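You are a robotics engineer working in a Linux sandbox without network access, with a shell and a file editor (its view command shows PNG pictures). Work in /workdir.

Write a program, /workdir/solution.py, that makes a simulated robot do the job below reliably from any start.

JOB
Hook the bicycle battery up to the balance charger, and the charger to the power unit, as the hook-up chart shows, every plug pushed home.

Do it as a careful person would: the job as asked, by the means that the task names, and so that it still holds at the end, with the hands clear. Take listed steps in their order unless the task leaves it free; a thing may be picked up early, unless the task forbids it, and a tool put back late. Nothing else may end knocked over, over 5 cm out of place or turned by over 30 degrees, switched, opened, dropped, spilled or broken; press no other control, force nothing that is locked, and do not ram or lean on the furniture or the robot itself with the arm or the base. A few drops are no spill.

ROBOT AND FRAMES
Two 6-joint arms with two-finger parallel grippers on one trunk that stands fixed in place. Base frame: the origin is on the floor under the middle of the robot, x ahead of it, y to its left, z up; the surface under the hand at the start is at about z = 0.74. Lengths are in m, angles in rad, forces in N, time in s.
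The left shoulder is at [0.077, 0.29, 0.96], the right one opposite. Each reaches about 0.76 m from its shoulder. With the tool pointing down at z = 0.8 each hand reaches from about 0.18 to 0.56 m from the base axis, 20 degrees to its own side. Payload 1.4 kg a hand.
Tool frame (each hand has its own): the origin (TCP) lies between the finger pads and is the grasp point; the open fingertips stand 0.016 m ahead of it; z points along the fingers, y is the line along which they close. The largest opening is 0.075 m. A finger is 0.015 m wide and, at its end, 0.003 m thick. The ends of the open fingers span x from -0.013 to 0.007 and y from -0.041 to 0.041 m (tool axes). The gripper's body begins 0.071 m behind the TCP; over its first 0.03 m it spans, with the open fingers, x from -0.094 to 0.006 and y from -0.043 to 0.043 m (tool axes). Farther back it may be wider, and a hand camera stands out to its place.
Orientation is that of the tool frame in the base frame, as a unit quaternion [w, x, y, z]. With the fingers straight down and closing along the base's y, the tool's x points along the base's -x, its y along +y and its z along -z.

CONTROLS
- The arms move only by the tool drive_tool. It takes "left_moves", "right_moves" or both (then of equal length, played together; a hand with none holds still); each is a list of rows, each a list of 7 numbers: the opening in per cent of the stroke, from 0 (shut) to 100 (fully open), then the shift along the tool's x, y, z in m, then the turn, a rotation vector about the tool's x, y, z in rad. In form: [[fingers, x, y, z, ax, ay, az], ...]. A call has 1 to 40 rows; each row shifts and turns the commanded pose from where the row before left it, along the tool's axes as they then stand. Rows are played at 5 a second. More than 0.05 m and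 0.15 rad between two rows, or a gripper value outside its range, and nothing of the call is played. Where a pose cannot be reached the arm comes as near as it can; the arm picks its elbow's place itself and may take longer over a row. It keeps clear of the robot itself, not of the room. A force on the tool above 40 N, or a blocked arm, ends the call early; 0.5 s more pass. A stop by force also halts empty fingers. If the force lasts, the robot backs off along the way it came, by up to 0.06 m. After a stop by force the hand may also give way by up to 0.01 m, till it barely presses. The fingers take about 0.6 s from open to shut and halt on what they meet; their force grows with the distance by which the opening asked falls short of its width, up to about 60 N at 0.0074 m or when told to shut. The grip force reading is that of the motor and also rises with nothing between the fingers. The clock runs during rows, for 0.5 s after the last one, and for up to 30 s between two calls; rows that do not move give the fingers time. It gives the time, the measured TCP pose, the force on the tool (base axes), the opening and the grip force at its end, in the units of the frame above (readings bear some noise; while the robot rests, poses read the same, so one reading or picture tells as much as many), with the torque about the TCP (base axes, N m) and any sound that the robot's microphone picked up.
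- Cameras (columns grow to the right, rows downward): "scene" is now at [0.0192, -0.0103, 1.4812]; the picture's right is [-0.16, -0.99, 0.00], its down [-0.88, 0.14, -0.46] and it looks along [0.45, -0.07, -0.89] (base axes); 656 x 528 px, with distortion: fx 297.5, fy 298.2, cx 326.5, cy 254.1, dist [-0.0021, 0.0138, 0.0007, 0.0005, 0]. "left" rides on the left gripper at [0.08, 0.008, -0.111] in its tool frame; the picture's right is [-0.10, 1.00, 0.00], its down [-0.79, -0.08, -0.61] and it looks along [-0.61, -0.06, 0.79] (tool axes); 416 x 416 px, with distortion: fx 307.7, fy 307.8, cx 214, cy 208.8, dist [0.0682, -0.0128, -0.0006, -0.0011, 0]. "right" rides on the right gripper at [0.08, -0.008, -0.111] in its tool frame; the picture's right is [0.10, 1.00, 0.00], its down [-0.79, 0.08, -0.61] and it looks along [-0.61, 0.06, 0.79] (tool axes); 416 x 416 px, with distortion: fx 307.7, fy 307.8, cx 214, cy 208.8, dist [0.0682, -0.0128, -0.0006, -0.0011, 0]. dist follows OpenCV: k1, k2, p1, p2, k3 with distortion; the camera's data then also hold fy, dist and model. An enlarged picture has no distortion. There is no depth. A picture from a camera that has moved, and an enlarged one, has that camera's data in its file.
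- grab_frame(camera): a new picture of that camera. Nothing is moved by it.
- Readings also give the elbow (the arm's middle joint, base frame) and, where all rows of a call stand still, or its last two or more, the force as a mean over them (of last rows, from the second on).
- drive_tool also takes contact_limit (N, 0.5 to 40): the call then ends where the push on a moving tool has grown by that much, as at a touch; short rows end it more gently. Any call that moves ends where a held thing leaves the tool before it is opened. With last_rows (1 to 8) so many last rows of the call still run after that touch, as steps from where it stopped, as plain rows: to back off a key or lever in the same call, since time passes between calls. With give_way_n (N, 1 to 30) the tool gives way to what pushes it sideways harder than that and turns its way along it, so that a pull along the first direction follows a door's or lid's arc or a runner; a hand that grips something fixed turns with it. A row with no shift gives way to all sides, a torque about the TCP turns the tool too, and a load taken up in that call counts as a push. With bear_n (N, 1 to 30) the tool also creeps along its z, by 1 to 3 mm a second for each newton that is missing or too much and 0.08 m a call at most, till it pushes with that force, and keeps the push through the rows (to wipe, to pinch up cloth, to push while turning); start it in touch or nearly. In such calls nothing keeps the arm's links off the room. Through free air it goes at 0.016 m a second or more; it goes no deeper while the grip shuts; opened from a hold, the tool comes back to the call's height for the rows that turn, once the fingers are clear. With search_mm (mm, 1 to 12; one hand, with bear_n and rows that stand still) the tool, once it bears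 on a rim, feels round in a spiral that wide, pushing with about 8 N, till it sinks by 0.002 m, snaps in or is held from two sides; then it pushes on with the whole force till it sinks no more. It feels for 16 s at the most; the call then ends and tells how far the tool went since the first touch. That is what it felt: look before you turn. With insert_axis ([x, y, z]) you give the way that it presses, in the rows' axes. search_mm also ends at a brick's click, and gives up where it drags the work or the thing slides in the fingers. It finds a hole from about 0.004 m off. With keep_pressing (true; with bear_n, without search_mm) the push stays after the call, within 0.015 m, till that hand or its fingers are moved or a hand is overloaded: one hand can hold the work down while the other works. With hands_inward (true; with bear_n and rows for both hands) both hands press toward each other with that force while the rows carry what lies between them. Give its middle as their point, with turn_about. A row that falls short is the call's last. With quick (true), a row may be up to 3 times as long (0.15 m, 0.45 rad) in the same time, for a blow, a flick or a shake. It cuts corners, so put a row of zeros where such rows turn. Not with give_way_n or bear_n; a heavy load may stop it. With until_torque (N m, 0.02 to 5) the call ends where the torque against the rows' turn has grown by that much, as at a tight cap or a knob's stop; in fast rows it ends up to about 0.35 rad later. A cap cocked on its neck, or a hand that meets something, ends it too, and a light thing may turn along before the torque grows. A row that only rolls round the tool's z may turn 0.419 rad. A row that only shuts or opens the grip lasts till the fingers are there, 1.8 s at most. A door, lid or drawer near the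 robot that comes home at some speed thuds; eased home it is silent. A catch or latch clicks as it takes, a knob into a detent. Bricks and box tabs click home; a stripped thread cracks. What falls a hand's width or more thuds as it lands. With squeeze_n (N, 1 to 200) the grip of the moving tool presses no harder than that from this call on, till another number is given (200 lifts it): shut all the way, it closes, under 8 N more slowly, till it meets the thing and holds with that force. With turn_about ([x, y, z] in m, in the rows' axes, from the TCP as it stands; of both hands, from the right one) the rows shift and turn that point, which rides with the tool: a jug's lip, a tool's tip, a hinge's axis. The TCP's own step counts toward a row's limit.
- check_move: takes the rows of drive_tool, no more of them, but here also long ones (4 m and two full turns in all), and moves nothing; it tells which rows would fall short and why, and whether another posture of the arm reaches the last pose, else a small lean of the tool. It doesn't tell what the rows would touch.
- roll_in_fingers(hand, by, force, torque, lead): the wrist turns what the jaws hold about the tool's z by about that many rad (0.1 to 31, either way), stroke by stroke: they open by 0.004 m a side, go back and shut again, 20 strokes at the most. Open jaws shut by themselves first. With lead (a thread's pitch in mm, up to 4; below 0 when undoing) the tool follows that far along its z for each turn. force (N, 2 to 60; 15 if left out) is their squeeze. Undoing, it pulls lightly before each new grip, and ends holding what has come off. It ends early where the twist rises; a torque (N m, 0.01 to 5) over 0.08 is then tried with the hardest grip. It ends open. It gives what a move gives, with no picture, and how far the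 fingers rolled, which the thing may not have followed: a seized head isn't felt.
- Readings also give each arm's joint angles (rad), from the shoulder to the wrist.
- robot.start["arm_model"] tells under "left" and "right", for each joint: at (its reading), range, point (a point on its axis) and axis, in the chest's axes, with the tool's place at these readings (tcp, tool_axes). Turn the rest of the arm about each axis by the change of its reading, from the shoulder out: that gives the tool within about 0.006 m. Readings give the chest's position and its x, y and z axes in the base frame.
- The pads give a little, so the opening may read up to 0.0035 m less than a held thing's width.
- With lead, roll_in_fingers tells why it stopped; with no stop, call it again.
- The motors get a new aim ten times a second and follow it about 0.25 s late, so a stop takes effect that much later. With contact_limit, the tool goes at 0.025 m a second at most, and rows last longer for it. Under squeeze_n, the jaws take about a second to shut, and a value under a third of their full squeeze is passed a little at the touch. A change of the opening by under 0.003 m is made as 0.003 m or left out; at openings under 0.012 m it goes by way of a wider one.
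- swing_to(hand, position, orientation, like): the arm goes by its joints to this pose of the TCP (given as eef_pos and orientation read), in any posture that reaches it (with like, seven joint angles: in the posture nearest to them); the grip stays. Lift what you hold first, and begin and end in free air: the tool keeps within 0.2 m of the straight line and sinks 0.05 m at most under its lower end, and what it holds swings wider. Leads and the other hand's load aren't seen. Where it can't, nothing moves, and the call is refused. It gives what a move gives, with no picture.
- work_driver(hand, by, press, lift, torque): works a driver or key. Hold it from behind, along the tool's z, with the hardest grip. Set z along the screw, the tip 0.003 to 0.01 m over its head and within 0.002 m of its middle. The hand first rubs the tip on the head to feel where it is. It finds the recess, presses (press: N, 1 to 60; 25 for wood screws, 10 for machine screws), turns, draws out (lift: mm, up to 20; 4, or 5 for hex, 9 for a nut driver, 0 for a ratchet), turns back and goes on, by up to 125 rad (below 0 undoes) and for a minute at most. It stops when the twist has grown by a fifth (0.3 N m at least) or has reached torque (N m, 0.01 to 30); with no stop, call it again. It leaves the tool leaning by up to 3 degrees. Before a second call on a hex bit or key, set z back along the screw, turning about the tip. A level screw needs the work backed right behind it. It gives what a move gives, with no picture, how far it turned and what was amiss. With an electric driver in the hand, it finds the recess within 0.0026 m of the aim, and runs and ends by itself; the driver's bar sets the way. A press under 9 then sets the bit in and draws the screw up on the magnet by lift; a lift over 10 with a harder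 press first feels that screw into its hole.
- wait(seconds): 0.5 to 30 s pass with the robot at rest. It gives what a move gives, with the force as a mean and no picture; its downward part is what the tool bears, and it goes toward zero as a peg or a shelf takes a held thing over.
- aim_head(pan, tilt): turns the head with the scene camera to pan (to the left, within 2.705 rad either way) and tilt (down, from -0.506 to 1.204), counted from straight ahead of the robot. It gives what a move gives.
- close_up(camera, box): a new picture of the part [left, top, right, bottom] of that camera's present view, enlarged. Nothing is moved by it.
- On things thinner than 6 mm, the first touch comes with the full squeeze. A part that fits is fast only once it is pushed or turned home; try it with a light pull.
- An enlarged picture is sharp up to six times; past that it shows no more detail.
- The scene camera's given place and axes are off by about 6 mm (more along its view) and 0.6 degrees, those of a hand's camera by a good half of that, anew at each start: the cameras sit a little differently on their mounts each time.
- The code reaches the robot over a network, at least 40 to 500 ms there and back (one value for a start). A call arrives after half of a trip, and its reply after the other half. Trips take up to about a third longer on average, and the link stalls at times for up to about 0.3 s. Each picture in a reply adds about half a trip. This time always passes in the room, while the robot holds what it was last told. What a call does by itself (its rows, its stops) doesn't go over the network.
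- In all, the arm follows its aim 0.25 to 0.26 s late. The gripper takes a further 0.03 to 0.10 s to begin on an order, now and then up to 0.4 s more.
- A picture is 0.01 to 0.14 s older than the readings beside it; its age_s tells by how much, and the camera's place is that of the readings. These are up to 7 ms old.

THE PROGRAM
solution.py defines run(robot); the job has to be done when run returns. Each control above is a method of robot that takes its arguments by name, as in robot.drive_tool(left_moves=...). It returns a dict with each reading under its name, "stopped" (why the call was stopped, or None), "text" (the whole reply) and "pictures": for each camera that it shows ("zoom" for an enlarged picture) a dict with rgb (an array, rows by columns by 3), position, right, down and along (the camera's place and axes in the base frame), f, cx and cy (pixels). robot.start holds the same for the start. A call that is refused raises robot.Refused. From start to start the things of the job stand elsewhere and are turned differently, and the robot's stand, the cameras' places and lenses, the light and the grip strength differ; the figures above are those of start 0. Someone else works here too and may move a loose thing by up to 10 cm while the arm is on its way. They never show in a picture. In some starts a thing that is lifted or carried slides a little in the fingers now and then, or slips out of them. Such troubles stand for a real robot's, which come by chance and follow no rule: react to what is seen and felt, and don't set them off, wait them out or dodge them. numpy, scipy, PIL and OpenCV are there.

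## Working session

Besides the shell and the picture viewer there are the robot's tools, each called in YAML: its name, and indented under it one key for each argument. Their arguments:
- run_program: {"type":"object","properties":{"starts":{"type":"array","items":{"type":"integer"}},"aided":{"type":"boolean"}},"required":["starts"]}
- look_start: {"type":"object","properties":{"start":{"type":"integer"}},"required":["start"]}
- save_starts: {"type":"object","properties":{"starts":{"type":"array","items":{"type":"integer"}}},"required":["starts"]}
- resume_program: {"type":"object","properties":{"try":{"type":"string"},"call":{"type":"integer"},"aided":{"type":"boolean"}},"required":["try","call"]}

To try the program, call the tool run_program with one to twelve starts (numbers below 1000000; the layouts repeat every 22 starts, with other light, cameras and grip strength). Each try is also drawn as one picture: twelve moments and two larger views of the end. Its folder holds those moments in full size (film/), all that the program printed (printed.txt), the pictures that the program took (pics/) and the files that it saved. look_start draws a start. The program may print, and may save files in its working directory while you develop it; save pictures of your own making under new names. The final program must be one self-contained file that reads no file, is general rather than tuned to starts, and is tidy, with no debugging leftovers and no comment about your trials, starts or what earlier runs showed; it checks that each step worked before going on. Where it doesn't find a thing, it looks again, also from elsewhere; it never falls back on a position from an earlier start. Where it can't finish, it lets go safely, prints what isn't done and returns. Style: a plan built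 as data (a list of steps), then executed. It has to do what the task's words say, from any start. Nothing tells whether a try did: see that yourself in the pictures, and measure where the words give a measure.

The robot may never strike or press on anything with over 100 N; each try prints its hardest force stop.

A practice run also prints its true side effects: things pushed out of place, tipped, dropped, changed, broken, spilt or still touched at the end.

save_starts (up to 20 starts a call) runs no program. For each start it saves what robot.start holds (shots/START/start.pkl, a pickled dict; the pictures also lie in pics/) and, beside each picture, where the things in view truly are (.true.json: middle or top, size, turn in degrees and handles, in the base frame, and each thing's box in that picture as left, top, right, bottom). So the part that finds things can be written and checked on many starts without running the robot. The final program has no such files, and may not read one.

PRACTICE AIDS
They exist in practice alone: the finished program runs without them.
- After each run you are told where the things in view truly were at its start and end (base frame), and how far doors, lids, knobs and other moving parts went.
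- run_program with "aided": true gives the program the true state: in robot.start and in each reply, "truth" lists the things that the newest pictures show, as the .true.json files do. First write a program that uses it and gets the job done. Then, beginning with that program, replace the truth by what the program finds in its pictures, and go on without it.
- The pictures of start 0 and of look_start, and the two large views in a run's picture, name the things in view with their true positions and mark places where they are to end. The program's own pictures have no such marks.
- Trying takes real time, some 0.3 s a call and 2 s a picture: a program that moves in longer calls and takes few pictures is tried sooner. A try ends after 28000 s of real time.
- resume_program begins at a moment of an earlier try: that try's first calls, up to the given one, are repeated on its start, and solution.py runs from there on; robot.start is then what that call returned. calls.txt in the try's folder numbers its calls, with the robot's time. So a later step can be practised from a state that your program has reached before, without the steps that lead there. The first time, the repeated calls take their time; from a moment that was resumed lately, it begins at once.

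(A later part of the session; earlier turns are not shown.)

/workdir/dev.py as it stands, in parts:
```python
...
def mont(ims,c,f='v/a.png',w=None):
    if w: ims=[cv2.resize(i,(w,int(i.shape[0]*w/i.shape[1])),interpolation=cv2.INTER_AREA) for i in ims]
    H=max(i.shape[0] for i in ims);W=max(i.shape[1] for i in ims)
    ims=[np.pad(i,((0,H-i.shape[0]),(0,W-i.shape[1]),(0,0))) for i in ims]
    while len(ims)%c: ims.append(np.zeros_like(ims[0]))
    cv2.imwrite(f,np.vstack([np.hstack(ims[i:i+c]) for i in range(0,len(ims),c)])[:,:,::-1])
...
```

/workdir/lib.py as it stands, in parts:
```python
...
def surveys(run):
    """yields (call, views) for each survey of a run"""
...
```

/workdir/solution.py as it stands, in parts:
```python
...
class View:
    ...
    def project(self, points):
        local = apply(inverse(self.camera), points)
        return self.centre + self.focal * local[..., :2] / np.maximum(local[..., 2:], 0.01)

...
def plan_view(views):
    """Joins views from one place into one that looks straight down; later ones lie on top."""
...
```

run_program:
  starts: [187,188,189,190,191,192,193,194,195,197,207,208]

```text
start 187: the program ran to its end; ended at 719 s after 439 calls; force stops 0; side effects: none; picture: runs/038_start187/film.png
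truly, at the start (base frame, m): red lead middle [0.286, 0.297, 0.743]; red plug middle [0.4, 0.336, 0.746], turned -94.0 degrees; red plug middle [0.392, 0.242, 0.746], turned -94.0 degrees; black lead middle [0.292, 0.111, 0.743]; black plug middle [0.391, 0.177, 0.746], turned -79.0 degrees; black plug middle [0.409, 0.085, 0.746], turned -79.0 degrees; yellow lead middle [0.317, -0.022, 0.743]; yellow plug middle [0.423, 0.019, 0.746], turned -88.0 degrees; yellow plug middle [0.427, -0.075, 0.746], turned -88.0 degrees; white lead middle [0.258, -0.112, 0.742]; white plug middle [0.373, -0.089, 0.746], turned -102.0 degrees; white plug middle [0.352, -0.181, 0.746], turned -102.0 degrees; green power unit middle [0.543, 0.325, 0.775], turned -90.0 degrees; blue balance charger middle [0.555, 0.07, 0.761], turned -90.0 degrees; grey bicycle battery middle [0.555, -0.185, 0.78], turned -90.0 degrees
truly, at the end (base frame, m): red lead middle [0.399, 0.252, 0.751]; red plug middle [0.499, 0.352, 0.761], turned -90.0 degrees; red plug middle [0.5, 0.151, 0.761], turned -90.0 degrees; black lead middle [0.398, 0.194, 0.75]; black plug middle [0.5, 0.295, 0.761], turned -90.0 degrees; black plug middle [0.499, 0.097, 0.761], turned -90.0 degrees; yellow lead middle [0.399, -0.052, 0.751]; yellow plug middle [0.497, 0.043, 0.761], turned -90.0 degrees; yellow plug middle [0.497, -0.157, 0.761], turned -91.0 degrees; white lead middle [0.399, -0.109, 0.75]; white plug middle [0.496, -0.011, 0.761], turned -90.0 degrees; white plug middle [0.496, -0.213, 0.761], turned -90.0 degrees; teal cell middle [0.315, 0.523, 0.755], turned -90.0 degrees; teal cell middle [0.315, 0.559, 0.755], turned -90.0 degrees; teal cell middle [0.315, 0.595, 0.755], turned -90.0 degrees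; cell rest middle [0.315, 0.595, 0.745], turned -90.0 degrees
All eight plugs are home.

start 188: the program ran to its end; ended at 699 s after 494 calls; force stops 0; side effects: none; picture: runs/038_start188/film.png
truly, at the start (base frame, m): red lead middle [0.389, 0.271, 0.743]; red plug middle [0.469, 0.36, 0.746], turned -65.0 degrees; red plug middle [0.508, 0.275, 0.746], turned -65.0 degrees; black lead middle [0.356, 0.14, 0.743]; black plug middle [0.474, 0.16, 0.746], turned -103.0 degrees; black plug middle [0.452, 0.069, 0.746], turned -104.0 degrees; yellow lead middle [0.396, 0.033, 0.744]; yellow plug middle [0.509, 0.007, 0.746], turned -127.0 degrees; yellow plug middle [0.455, -0.07, 0.746], turned -126.0 degrees; white lead middle [0.28, -0.084, 0.741]; white plug middle [0.395, -0.101, 0.746], turned -122.0 degrees; white plug middle [0.346, -0.18, 0.746], turned -122.0 degrees; green power unit middle [0.603, 0.306, 0.775], turned -92.0 degrees; grey bicycle battery middle [0.592, -0.196, 0.78], turned -100.0 degrees; blue balance charger middle [0.602, 0.062, 0.761], turned -90.0 degrees; teal cell middle [0.365, 0.523, 0.755], turned -90.0 degrees
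truly, at the end (base frame, m): red lead middle [0.447, 0.24, 0.751]; red plug middle [0.549, 0.332, 0.761], turned -90.0 degrees; red plug middle [0.549, 0.144, 0.761], turned -90.0 degrees; black lead middle [0.447, 0.182, 0.75]; black plug middle [0.549, 0.276, 0.761], turned -90.0 degrees; black plug middle [0.549, 0.09, 0.761], turned -90.0 degrees; yellow lead middle [0.451, -0.07, 0.751]; yellow plug middle [0.547, 0.036, 0.761], turned -90.0 degrees; yellow plug middle [0.547, -0.178, 0.761], turned -90.0 degrees; white lead middle [0.451, -0.125, 0.75]; white plug middle [0.546, -0.018, 0.761], turned -90.0 degrees; white plug middle [0.546, -0.233, 0.761], turned -93.0 degrees; teal cell middle [0.365, 0.523, 0.755], turned -90.0 degrees; teal cell middle [0.365, 0.559, 0.755], turned -90.0 degrees; teal cell middle [0.365, 0.595, 0.755], turned -90.0 degrees; cell rest middle [0.365, 0.595, 0.745], turned -90.0 degrees
All eight plugs are home.

start 189: the program ran to its end; ended at 611 s after 432 calls; force stops 0; side effects: none; picture: runs/038_start189/film.png
truly, at the start (base frame, m): red lead middle [0.369, 0.285, 0.743]; red plug middle [0.488, 0.267, 0.746], turned -121.0 degrees; red plug middle [0.439, 0.187, 0.746], turned -121.0 degrees; black lead middle [0.387, 0.093, 0.743]; black plug middle [0.5, 0.132, 0.746], turned -94.0 degrees; black plug middle [0.494, 0.039, 0.746], turned -94.0 degrees; yellow lead middle [0.336, 0.033, 0.744]; yellow plug middle [0.454, 0.081, 0.746], turned -89.0 degrees; yellow plug middle [0.431, -0.018, 0.746], turned -83.0 degrees; white lead middle [0.287, -0.156, 0.741]; white plug middle [0.404, -0.153, 0.746], turned -112.0 degrees; white plug middle [0.369, -0.24, 0.746], turned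 -112.0 degrees; grey bicycle battery middle [0.593, -0.21, 0.78], turned -85.0 degrees; green power unit middle [0.596, 0.258, 0.775], turned -92.0 degrees; blue balance charger middle [0.605, 0.02, 0.761], turned -90.0 degrees; teal cell middle [0.365, 0.473, 0.755], turned -90.0 degrees
truly, at the end (base frame, m): red lead middle [0.446, 0.195, 0.751]; red plug middle [0.549, 0.286, 0.761], turned -90.0 degrees; red plug middle [0.55, 0.101, 0.761], turned -90.0 degrees; black lead middle [0.446, 0.137, 0.75]; black plug middle [0.55, 0.23, 0.761], turned -91.0 degrees; black plug middle [0.549, 0.047, 0.761], turned -90.0 degrees; yellow lead middle [0.445, -0.094, 0.75]; yellow plug middle [0.547, -0.007, 0.761], turned -90.0 degrees; yellow plug middle [0.546, -0.178, 0.761], turned -90.0 degrees; white lead middle [0.444, -0.147, 0.751]; white plug middle [0.546, -0.061, 0.761], turned -90.0 degrees; white plug middle [0.546, -0.234, 0.761], turned -91.0 degrees; teal cell middle [0.365, 0.473, 0.755], turned -90.0 degrees; teal cell middle [0.365, 0.509, 0.755], turned -90.0 degrees; teal cell middle [0.365, 0.545, 0.755], turned -90.0 degrees; cell rest middle [0.365, 0.545, 0.745], turned -90.0 degrees
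All eight plugs are home.

start 190: the program ran to its end; ended at 659 s after 473 calls; force stops 0; side effects: none; picture: runs/038_start190/film.png
truly, at the start (base frame, m): red lead middle [0.29, 0.263, 0.742]; red plug middle [0.398, 0.315, 0.746], turned -87.0 degrees; red plug middle [0.402, 0.221, 0.746], turned -87.0 degrees; black lead middle [0.351, 0.15, 0.743]; black plug middle [0.468, 0.179, 0.746], turned -99.0 degrees; black plug middle [0.452, 0.086, 0.746], turned -98.0 degrees; yellow lead middle [0.371, 0.075, 0.744]; yellow plug middle [0.467, 0.14, 0.746], turned -81.0 degrees; yellow plug middle [0.487, 0.049, 0.746], turned -79.0 degrees; white lead middle [0.315, -0.124, 0.743]; white plug middle [0.367, -0.019, 0.746], turned -50.0 degrees; white plug middle [0.428, -0.092, 0.746], turned -50.0 degrees; grey bicycle battery middle [0.593, -0.179, 0.78], turned -88.0 degrees; blue balance charger middle [0.603, 0.069, 0.761], turned -91.0 degrees; green power unit middle [0.603, 0.335, 0.775], turned -88.0 degrees; teal cell middle [0.365, 0.523, 0.755], turned -90.0 degrees
truly, at the end (base frame, m): red lead middle [0.451, 0.259, 0.75]; red plug middle [0.549, 0.365, 0.761], turned -91.0 degrees; red plug middle [0.55, 0.15, 0.761], turned -90.0 degrees; black lead middle [0.45, 0.201, 0.751]; black plug middle [0.548, 0.309, 0.761], turned -90.0 degrees; black plug middle [0.55, 0.096, 0.761], turned -90.0 degrees; yellow lead middle [0.447, -0.054, 0.751]; yellow plug middle [0.547, 0.041, 0.761], turned -90.0 degrees; yellow plug middle [0.546, -0.147, 0.761], turned -91.0 degrees; white lead middle [0.447, -0.109, 0.749]; white plug middle [0.546, -0.012, 0.761], turned -90.0 degrees; white plug middle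 [0.546, -0.203, 0.761], turned -92.0 degrees; teal cell middle [0.365, 0.523, 0.755], turned -90.0 degrees; teal cell middle [0.365, 0.559, 0.755], turned -90.0 degrees; teal cell middle [0.365, 0.595, 0.755], turned -90.0 degrees; cell rest middle [0.365, 0.595, 0.745], turned -90.0 degrees
All eight plugs are home.

start 191: the program ran to its end; ended at 626 s after 454 calls; force stops 0; side effects: none; picture: runs/038_start191/film.png
truly, at the start (base frame, m): red lead middle [0.284, 0.232, 0.743]; red plug middle [0.394, 0.282, 0.746], turned -89.0 degrees; red plug middle [0.396, 0.188, 0.746], turned -89.0 degrees; black lead middle [0.328, 0.11, 0.743]; black plug middle [0.443, 0.151, 0.746], turned -93.0 degrees; black plug middle [0.433, 0.051, 0.746], turned -92.0 degrees; yellow lead middle [0.336, 0.009, 0.744]; yellow plug middle [0.391, 0.126, 0.746], turned -45.0 degrees; yellow plug middle [0.454, 0.016, 0.746], turned -60.0 degrees; white lead middle [0.269, -0.208, 0.743]; white plug middle [0.377, -0.162, 0.746], turned -90.0 degrees; white plug middle [0.376, -0.256, 0.746], turned -90.0 degrees; grey bicycle battery middle [0.545, -0.21, 0.78], turned -88.0 degrees; green power unit middle [0.549, 0.251, 0.775], turned -87.0 degrees; blue balance charger middle [0.549, 0.01, 0.761], turned -93.0 degrees; teal cell middle [0.315, 0.473, 0.755], turned -90.0 degrees
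truly, at the end (base frame, m): red lead middle [0.398, 0.185, 0.751]; red plug middle [0.5, 0.281, 0.761], turned -90.0 degrees; red plug middle [0.5, 0.088, 0.761], turned -90.0 degrees; black lead middle [0.397, 0.128, 0.75]; black plug middle [0.499, 0.224, 0.761], turned -90.0 degrees; black plug middle [0.499, 0.034, 0.761], turned -90.0 degrees; yellow lead middle [0.393, -0.101, 0.752]; yellow plug middle [0.497, -0.02, 0.761], turned -90.0 degrees; yellow plug middle [0.496, -0.18, 0.761], turned -90.0 degrees; white lead middle [0.393, -0.156, 0.75]; white plug middle [0.496, -0.074, 0.761], turned -90.0 degrees; white plug middle [0.495, -0.235, 0.761], turned -93.0 degrees; teal cell middle [0.315, 0.473, 0.755], turned -90.0 degrees; teal cell middle [0.315, 0.509, 0.755], turned -90.0 degrees; teal cell middle [0.315, 0.545, 0.755], turned -90.0 degrees; cell rest middle [0.315, 0.545, 0.745], turned -90.0 degrees
All eight plugs are home.

start 192: the program ran to its end; ended at 621 s after 433 calls; force stops 0; side effects: none; picture: runs/038_start192/film.png
truly, at the start (base frame, m): red lead middle [0.332, 0.278, 0.743]; red plug middle [0.439, 0.332, 0.746], turned -87.0 degrees; red plug middle [0.445, 0.238, 0.746], turned -87.0 degrees; black lead middle [0.3, 0.091, 0.743]; black plug middle [0.405, 0.15, 0.746], turned -83.0 degrees; black plug middle [0.415, 0.057, 0.746], turned -83.0 degrees; yellow lead middle [0.304, -0.09, 0.744]; yellow plug middle [0.376, 0.003, 0.746], turned -61.0 degrees; yellow plug middle [0.422, -0.079, 0.746], turned -61.0 degrees; white lead middle [0.303, -0.171, 0.744]; white plug middle [0.419, -0.184, 0.746], turned -120.0 degrees; white plug middle [0.371, -0.266, 0.746], turned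 -120.0 degrees; blue balance charger middle [0.548, 0.023, 0.761], turned -92.0 degrees; green power unit middle [0.55, 0.266, 0.775], turned -90.0 degrees; grey bicycle battery middle [0.535, -0.224, 0.78], turned -93.0 degrees; teal cell middle [0.315, 0.473, 0.755], turned -90.0 degrees
truly, at the end (base frame, m): red lead middle [0.397, 0.2, 0.75]; red plug middle [0.5, 0.293, 0.761], turned -90.0 degrees; red plug middle [0.5, 0.103, 0.761], turned -91.0 degrees; black lead middle [0.397, 0.142, 0.751]; black plug middle [0.5, 0.237, 0.761], turned -90.0 degrees; black plug middle [0.5, 0.049, 0.761], turned -90.0 degrees; yellow lead middle [0.4, -0.117, 0.752]; yellow plug middle [0.497, -0.005, 0.761], turned -90.0 degrees; yellow plug middle [0.496, -0.201, 0.761], turned -89.0 degrees; white lead middle [0.4, -0.147, 0.752]; white plug middle [0.496, -0.059, 0.761], turned -90.0 degrees; white plug middle [0.496, -0.257, 0.761], turned -91.0 degrees; teal cell middle [0.315, 0.473, 0.755], turned -90.0 degrees; teal cell middle [0.315, 0.509, 0.755], turned -90.0 degrees; teal cell middle [0.315, 0.545, 0.755], turned -90.0 degrees; cell rest middle [0.315, 0.545, 0.745], turned -90.0 degrees
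All eight plugs are home.

start 193: the program ran to its end; ended at 631 s after 455 calls; force stops 0; side effects: none; picture: runs/038_start193/film.png
truly, at the start (base frame, m): red lead middle [0.36, 0.351, 0.743]; red plug middle [0.475, 0.383, 0.746], turned -98.0 degrees; red plug middle [0.463, 0.29, 0.746], turned -98.0 degrees; black lead middle [0.382, 0.133, 0.743]; black plug middle [0.49, 0.183, 0.746], turned -88.0 degrees; black plug middle [0.493, 0.089, 0.746], turned -86.0 degrees; yellow lead middle [0.39, 0.061, 0.744]; yellow plug middle [0.477, 0.141, 0.746], turned -71.0 degrees; yellow plug middle [0.508, 0.052, 0.746], turned -71.0 degrees; white lead middle [0.304, -0.122, 0.742]; white plug middle [0.418, -0.095, 0.746], turned -100.0 degrees; white plug middle [0.401, -0.188, 0.746], turned -100.0 degrees; blue balance charger middle [0.594, 0.084, 0.761], turned -90.0 degrees; green power unit middle [0.597, 0.321, 0.775], turned -89.0 degrees; grey bicycle battery middle [0.599, -0.16, 0.78], turned -92.0 degrees; teal cell middle [0.365, 0.523, 0.755], turned -90.0 degrees
truly, at the end (base frame, m): red lead middle [0.446, 0.259, 0.75]; red plug middle [0.549, 0.349, 0.761], turned -90.0 degrees; red plug middle [0.55, 0.166, 0.761], turned -90.0 degrees; black lead middle [0.446, 0.201, 0.751]; black plug middle [0.549, 0.293, 0.761], turned -90.0 degrees; black plug middle [0.55, 0.112, 0.761], turned -90.0 degrees; yellow lead middle [0.447, -0.037, 0.752]; yellow plug middle [0.547, 0.057, 0.761], turned -90.0 degrees; yellow plug middle [0.547, -0.133, 0.762], turned -91.0 degrees; white lead middle [0.447, -0.094, 0.75]; white plug middle [0.546, 0.003, 0.761], turned -90.0 degrees; white plug middle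 [0.546, -0.19, 0.761], turned -91.0 degrees; teal cell middle [0.365, 0.523, 0.755], turned -90.0 degrees; teal cell middle [0.365, 0.559, 0.755], turned -90.0 degrees; teal cell middle [0.365, 0.595, 0.755], turned -90.0 degrees; cell rest middle [0.365, 0.595, 0.745], turned -90.0 degrees
All eight plugs are home.

start 194: the program ran to its end; ended at 562 s after 385 calls; force stops 0; side effects: none; picture: runs/038_start194/film.png
truly, at the start (base frame, m): red lead middle [0.344, 0.385, 0.743]; red plug middle [0.463, 0.369, 0.746], turned -121.0 degrees; red plug middle [0.415, 0.288, 0.746], turned -121.0 degrees; black lead middle [0.385, 0.171, 0.743]; black plug middle [0.491, 0.227, 0.746], turned -85.0 degrees; black plug middle [0.5, 0.134, 0.746], turned -85.0 degrees; yellow lead middle [0.385, 0.015, 0.743]; yellow plug middle [0.477, 0.088, 0.746], turned -72.0 degrees; yellow plug middle [0.5, -0.001, 0.746], turned -75.0 degrees; white lead middle [0.371, -0.098, 0.743]; white plug middle [0.474, -0.058, 0.746], turned -95.0 degrees; white plug middle [0.483, -0.147, 0.746], turned -98.0 degrees; green power unit middle [0.595, 0.369, 0.775], turned -91.0 degrees; blue balance charger middle [0.6, 0.105, 0.761], turned -93.0 degrees; teal cell middle [0.365, 0.573, 0.755], turned -90.0 degrees; cell rest middle [0.365, 0.645, 0.745], turned -90.0 degrees
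truly, at the end (base frame, m): red lead middle [0.45, 0.29, 0.751]; red plug middle [0.549, 0.394, 0.761], turned -90.0 degrees; red plug middle [0.55, 0.184, 0.761], turned -90.0 degrees; black lead middle [0.45, 0.232, 0.75]; black plug middle [0.55, 0.338, 0.761], turned -90.0 degrees; black plug middle [0.549, 0.13, 0.761], turned -90.0 degrees; yellow lead middle [0.447, -0.02, 0.751]; yellow plug middle [0.547, 0.076, 0.761], turned -90.0 degrees; yellow plug middle [0.547, -0.118, 0.761], turned -90.0 degrees; white lead middle [0.448, -0.076, 0.75]; white plug middle [0.546, 0.022, 0.761], turned -90.0 degrees; white plug middle [0.546, -0.174, 0.761], turned -91.0 degrees; teal cell middle [0.365, 0.573, 0.755], turned -90.0 degrees; teal cell middle [0.365, 0.609, 0.755], turned -90.0 degrees; teal cell middle [0.365, 0.645, 0.755], turned -90.0 degrees; cell rest middle [0.365, 0.645, 0.745], turned -90.0 degrees
All eight plugs are home.

start 195: the program ran to its end; ended at 702 s after 438 calls; force stops 0; side effects: none; picture: runs/038_start195/film.png
truly, at the start (base frame, m): red lead middle [0.35, 0.367, 0.743]; red plug middle [0.464, 0.404, 0.746], turned -95.0 degrees; red plug middle [0.455, 0.31, 0.746], turned -95.0 degrees; black lead middle [0.414, 0.243, 0.743]; black plug middle [0.529, 0.275, 0.746], turned -98.0 degrees; black plug middle [0.517, 0.182, 0.746], turned -98.0 degrees; yellow lead middle [0.376, 0.081, 0.743]; yellow plug middle [0.485, 0.124, 0.746], turned -92.0 degrees; yellow plug middle [0.482, 0.03, 0.746], turned -92.0 degrees; white lead middle [0.332, -0.081, 0.743]; white plug middle [0.399, 0.015, 0.746], turned -58.0 degrees; white plug middle [0.448, -0.065, 0.746], turned -58.0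 degrees; green power unit middle [0.591, 0.379, 0.775], turned -90.0 degrees; grey bicycle battery middle [0.583, -0.11, 0.78], turned -92.0 degrees; blue balance charger middle [0.605, 0.12, 0.761], turned -90.0 degrees; teal cell middle [0.365, 0.573, 0.755], turned -90.0 degrees
truly, at the end (base frame, m): red lead middle [0.45, 0.305, 0.751]; red plug middle [0.549, 0.406, 0.761], turned -90.0 degrees; red plug middle [0.55, 0.201, 0.761], turned -90.0 degrees; black lead middle [0.449, 0.247, 0.75]; black plug middle [0.55, 0.35, 0.761], turned -90.0 degrees; black plug middle [0.549, 0.147, 0.761], turned -90.0 degrees; yellow lead middle [0.445, 0.003, 0.751]; yellow plug middle [0.547, 0.093, 0.761], turned -90.0 degrees; yellow plug middle [0.546, -0.085, 0.761], turned -90.0 degrees; white lead middle [0.445, -0.054, 0.749]; white plug middle [0.546, 0.039, 0.761], turned -90.0 degrees; white plug middle [0.546, -0.141, 0.761], turned -92.0 degrees; teal cell middle [0.365, 0.573, 0.755], turned -90.0 degrees; teal cell middle [0.365, 0.609, 0.755], turned -90.0 degrees; teal cell middle [0.365, 0.645, 0.755], turned -90.0 degrees; torch middle [0.596, -0.477, 1.119], turned 0.0 degrees
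All eight plugs are home.

start 197: the program ran to its end; ended at 609 s after 409 calls; force stops 0; side effects: none; picture: runs/038_start197/film.png
truly, at the start (base frame, m): red lead middle [0.316, 0.312, 0.743]; red plug middle [0.421, 0.37, 0.746], turned -84.0 degrees; red plug middle [0.43, 0.277, 0.746], turned -84.0 degrees; black lead middle [0.34, 0.171, 0.743]; black plug middle [0.457, 0.196, 0.746], turned -101.0 degrees; black plug middle [0.439, 0.104, 0.746], turned -101.0 degrees; yellow lead middle [0.366, -0.025, 0.745]; yellow plug middle [0.462, 0.045, 0.746], turned -76.0 degrees; yellow plug middle [0.48, -0.048, 0.746], turned -79.0 degrees; white lead middle [0.357, -0.132, 0.744]; white plug middle [0.467, -0.122, 0.746], turned -111.0 degrees; white plug middle [0.447, -0.218, 0.746], turned -112.0 degrees; grey bicycle battery middle [0.59, -0.188, 0.78], turned -91.0 degrees; green power unit middle [0.6, 0.326, 0.775], turned -88.0 degrees; teal cell middle [0.365, 0.523, 0.755], turned -90.0 degrees; teal cell middle [0.365, 0.559, 0.755], turned -90.0 degrees
truly, at the end (base frame, m): red lead middle [0.451, 0.251, 0.75]; red plug middle [0.549, 0.356, 0.761], turned -90.0 degrees; red plug middle [0.549, 0.144, 0.761], turned -91.0 degrees; black lead middle [0.45, 0.194, 0.751]; black plug middle [0.549, 0.3, 0.761], turned -90.0 degrees; black plug middle [0.549, 0.09, 0.761], turned -90.0 degrees; yellow lead middle [0.448, -0.064, 0.751]; yellow plug middle [0.547, 0.036, 0.761], turned -90.0 degrees; yellow plug middle [0.547, -0.164, 0.761], turned -91.0 degrees; white lead middle [0.449, -0.115, 0.751]; white plug middle [0.546, -0.018, 0.761], turned -90.0 degrees; white plug middle [0.546, -0.22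, 0.761], turned -90.0 degrees; teal cell middle [0.365, 0.523, 0.755], turned -90.0 degrees; teal cell middle [0.365, 0.559, 0.755], turned -90.0 degrees; teal cell middle [0.365, 0.595, 0.755], turned -90.0 degrees; cell rest middle [0.365, 0.595, 0.745], turned -90.0 degrees
All eight plugs are home.

start 207: the program ran to its end; ended at 638 s after 462 calls; force stops 0; side effects: none; picture: runs/038_start207/film.png
truly, at the start (base frame, m): red lead middle [0.234, 0.196, 0.741]; red plug middle [0.323, 0.277, 0.746], turned -71.0 degrees; red plug middle [0.354, 0.188, 0.746], turned -71.0 degrees; black lead middle [0.335, 0.128, 0.743]; black plug middle [0.451, 0.171, 0.746], turned -98.0 degrees; black plug middle [0.438, 0.078, 0.746], turned -98.0 degrees; yellow lead middle [0.313, -0.102, 0.743]; yellow plug middle [0.408, -0.036, 0.746], turned -87.0 degrees; yellow plug middle [0.428, -0.128, 0.746], turned -79.0 degrees; white lead middle [0.273, -0.115, 0.744]; white plug middle [0.386, -0.084, 0.746], turned -98.0 degrees; white plug middle [0.372, -0.177, 0.746], turned -99.0 degrees; grey bicycle battery middle [0.544, -0.194, 0.78], turned -84.0 degrees; blue balance charger middle [0.545, 0.015, 0.761], turned -92.0 degrees; green power unit middle [0.551, 0.275, 0.775], turned -93.0 degrees; teal cell middle [0.315, 0.473, 0.755], turned -90.0 degrees
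truly, at the end (base frame, m): red lead middle [0.4, 0.195, 0.75]; red plug middle [0.5, 0.301, 0.761], turned -90.0 degrees; red plug middle [0.499, 0.094, 0.761], turned -90.0 degrees; black lead middle [0.399, 0.137, 0.751]; black plug middle [0.499, 0.245, 0.761], turned -90.0 degrees; black plug middle [0.499, 0.04, 0.761], turned -90.0 degrees; yellow lead middle [0.393, -0.091, 0.75]; yellow plug middle [0.497, -0.014, 0.761], turned -90.0 degrees; yellow plug middle [0.497, -0.162, 0.761], turned -90.0 degrees; white lead middle [0.392, -0.144, 0.751]; white plug middle [0.496, -0.068, 0.761], turned -90.0 degrees; white plug middle [0.496, -0.218, 0.761], turned -89.0 degrees; teal cell middle [0.315, 0.473, 0.755], turned -90.0 degrees; teal cell middle [0.315, 0.509, 0.755], turned -90.0 degrees; teal cell middle [0.315, 0.545, 0.755], turned -90.0 degrees; cell rest middle [0.315, 0.545, 0.745], turned -90.0 degrees
All eight plugs are home.

start 208: the program ran to its end; ended at 634 s after 476 calls; force stops 0; side effects: none; picture: runs/038_start208/film.png
truly, at the start (base frame, m): red lead middle [0.255, 0.256, 0.743]; red plug middle [0.374, 0.238, 0.746], turned -122.0 degrees; red plug middle [0.324, 0.158, 0.746], turned -122.0 degrees; black lead middle [0.24, 0.056, 0.743]; black plug middle [0.346, 0.111, 0.746], turned -86.0 degrees; black plug middle [0.353, 0.017, 0.746], turned -86.0 degrees; yellow lead middle [0.264, -0.107, 0.747]; yellow plug middle [0.358, -0.044, 0.746], turned -95.0 degrees; yellow plug middle [0.349, -0.138, 0.746], turned -95.0 degrees; white lead middle [0.231, -0.222, 0.743]; white plug middle [0.295, -0.124, 0.746], turned -56.0 degrees; white plug middle [0.347, -0.202, 0.746],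 turned -56.0 degrees; grey bicycle battery middle [0.496, -0.238, 0.78], turned -91.0 degrees; blue balance charger middle [0.505, -0.03, 0.761], turned -90.0 degrees; green power unit middle [0.498, 0.223, 0.775], turned -92.0 degrees; teal cell middle [0.265, 0.423, 0.755], turned -90.0 degrees
truly, at the end (base frame, m): red lead middle [0.348, 0.152, 0.751]; red plug middle [0.45, 0.25, 0.761], turned -90.0 degrees; red plug middle [0.449, 0.051, 0.761], turned -91.0 degrees; black lead middle [0.348, 0.094, 0.75]; black plug middle [0.45, 0.194, 0.761], turned -90.0 degrees; black plug middle [0.449, -0.003, 0.761], turned -90.0 degrees; yellow lead middle [0.361, -0.159, 0.754]; yellow plug middle [0.447, -0.057, 0.761], turned -90.0 degrees; yellow plug middle [0.447, -0.212, 0.761], turned -90.0 degrees; white lead middle [0.343, -0.188, 0.75]; white plug middle [0.446, -0.111, 0.761], turned -90.0 degrees; white plug middle [0.446, -0.268, 0.761], turned -91.0 degrees; teal cell middle [0.265, 0.423, 0.755], turned -90.0 degrees; teal cell middle [0.265, 0.459, 0.755], turned -90.0 degrees; teal cell middle [0.265, 0.495, 0.755], turned -90.0 degrees; teal cell middle [0.265, 0.531, 0.755], turned -90.0 degrees
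All eight plugs are home.
```

```bash
cd /workdir && cat > ends.py <<'E'
import glob
from lib import *
ims=[]
for d in sorted(glob.glob('runs/036_*')+glob.glob('runs/038_*')):
    run=d[5:];n,v=list(surveys(run))[-1]
    P=plan_view(v);u,w=P.project(np.array([.63,.47,.74])).astype(int)
    im=np.clip(P.rgb*1.3,0,255).astype(np.uint8)[w:w+500,u:u+1270].copy();cv2.putText(im,run[9:],(5,490),0,2,(0,255,255),3);ims.append(im)
mont(ims,4,w=495)
E
python3 ends.py; cmp solution.py final_036.py && cmp solution.py runs/038_start208/solution.py && echo "solution.py is the tested final build"; grep -nE "open\(|pickle|truth|DBG|#dbg|imwrite" solution.py
```

```text
solution.py is the tested final build
```

View /workdir/v/a.png

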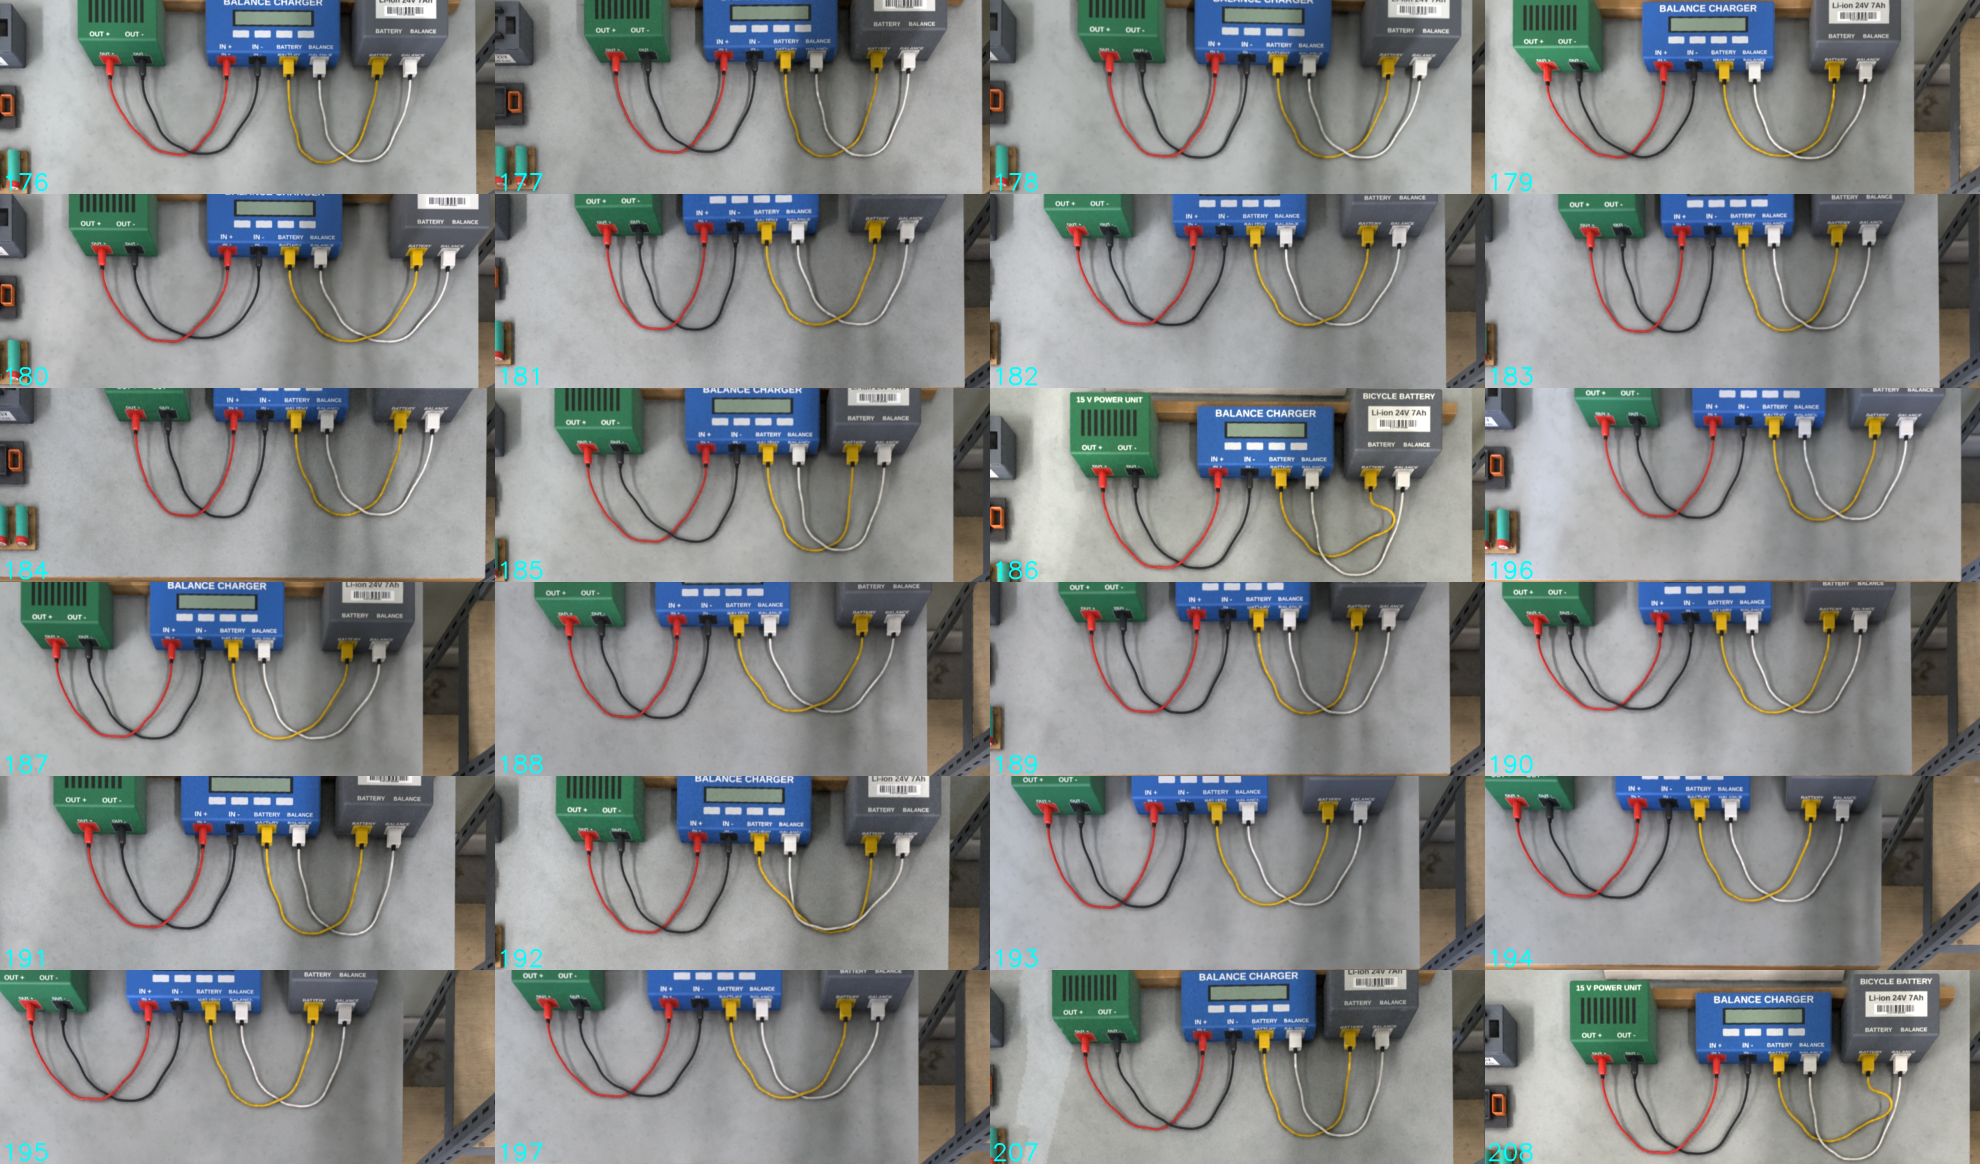

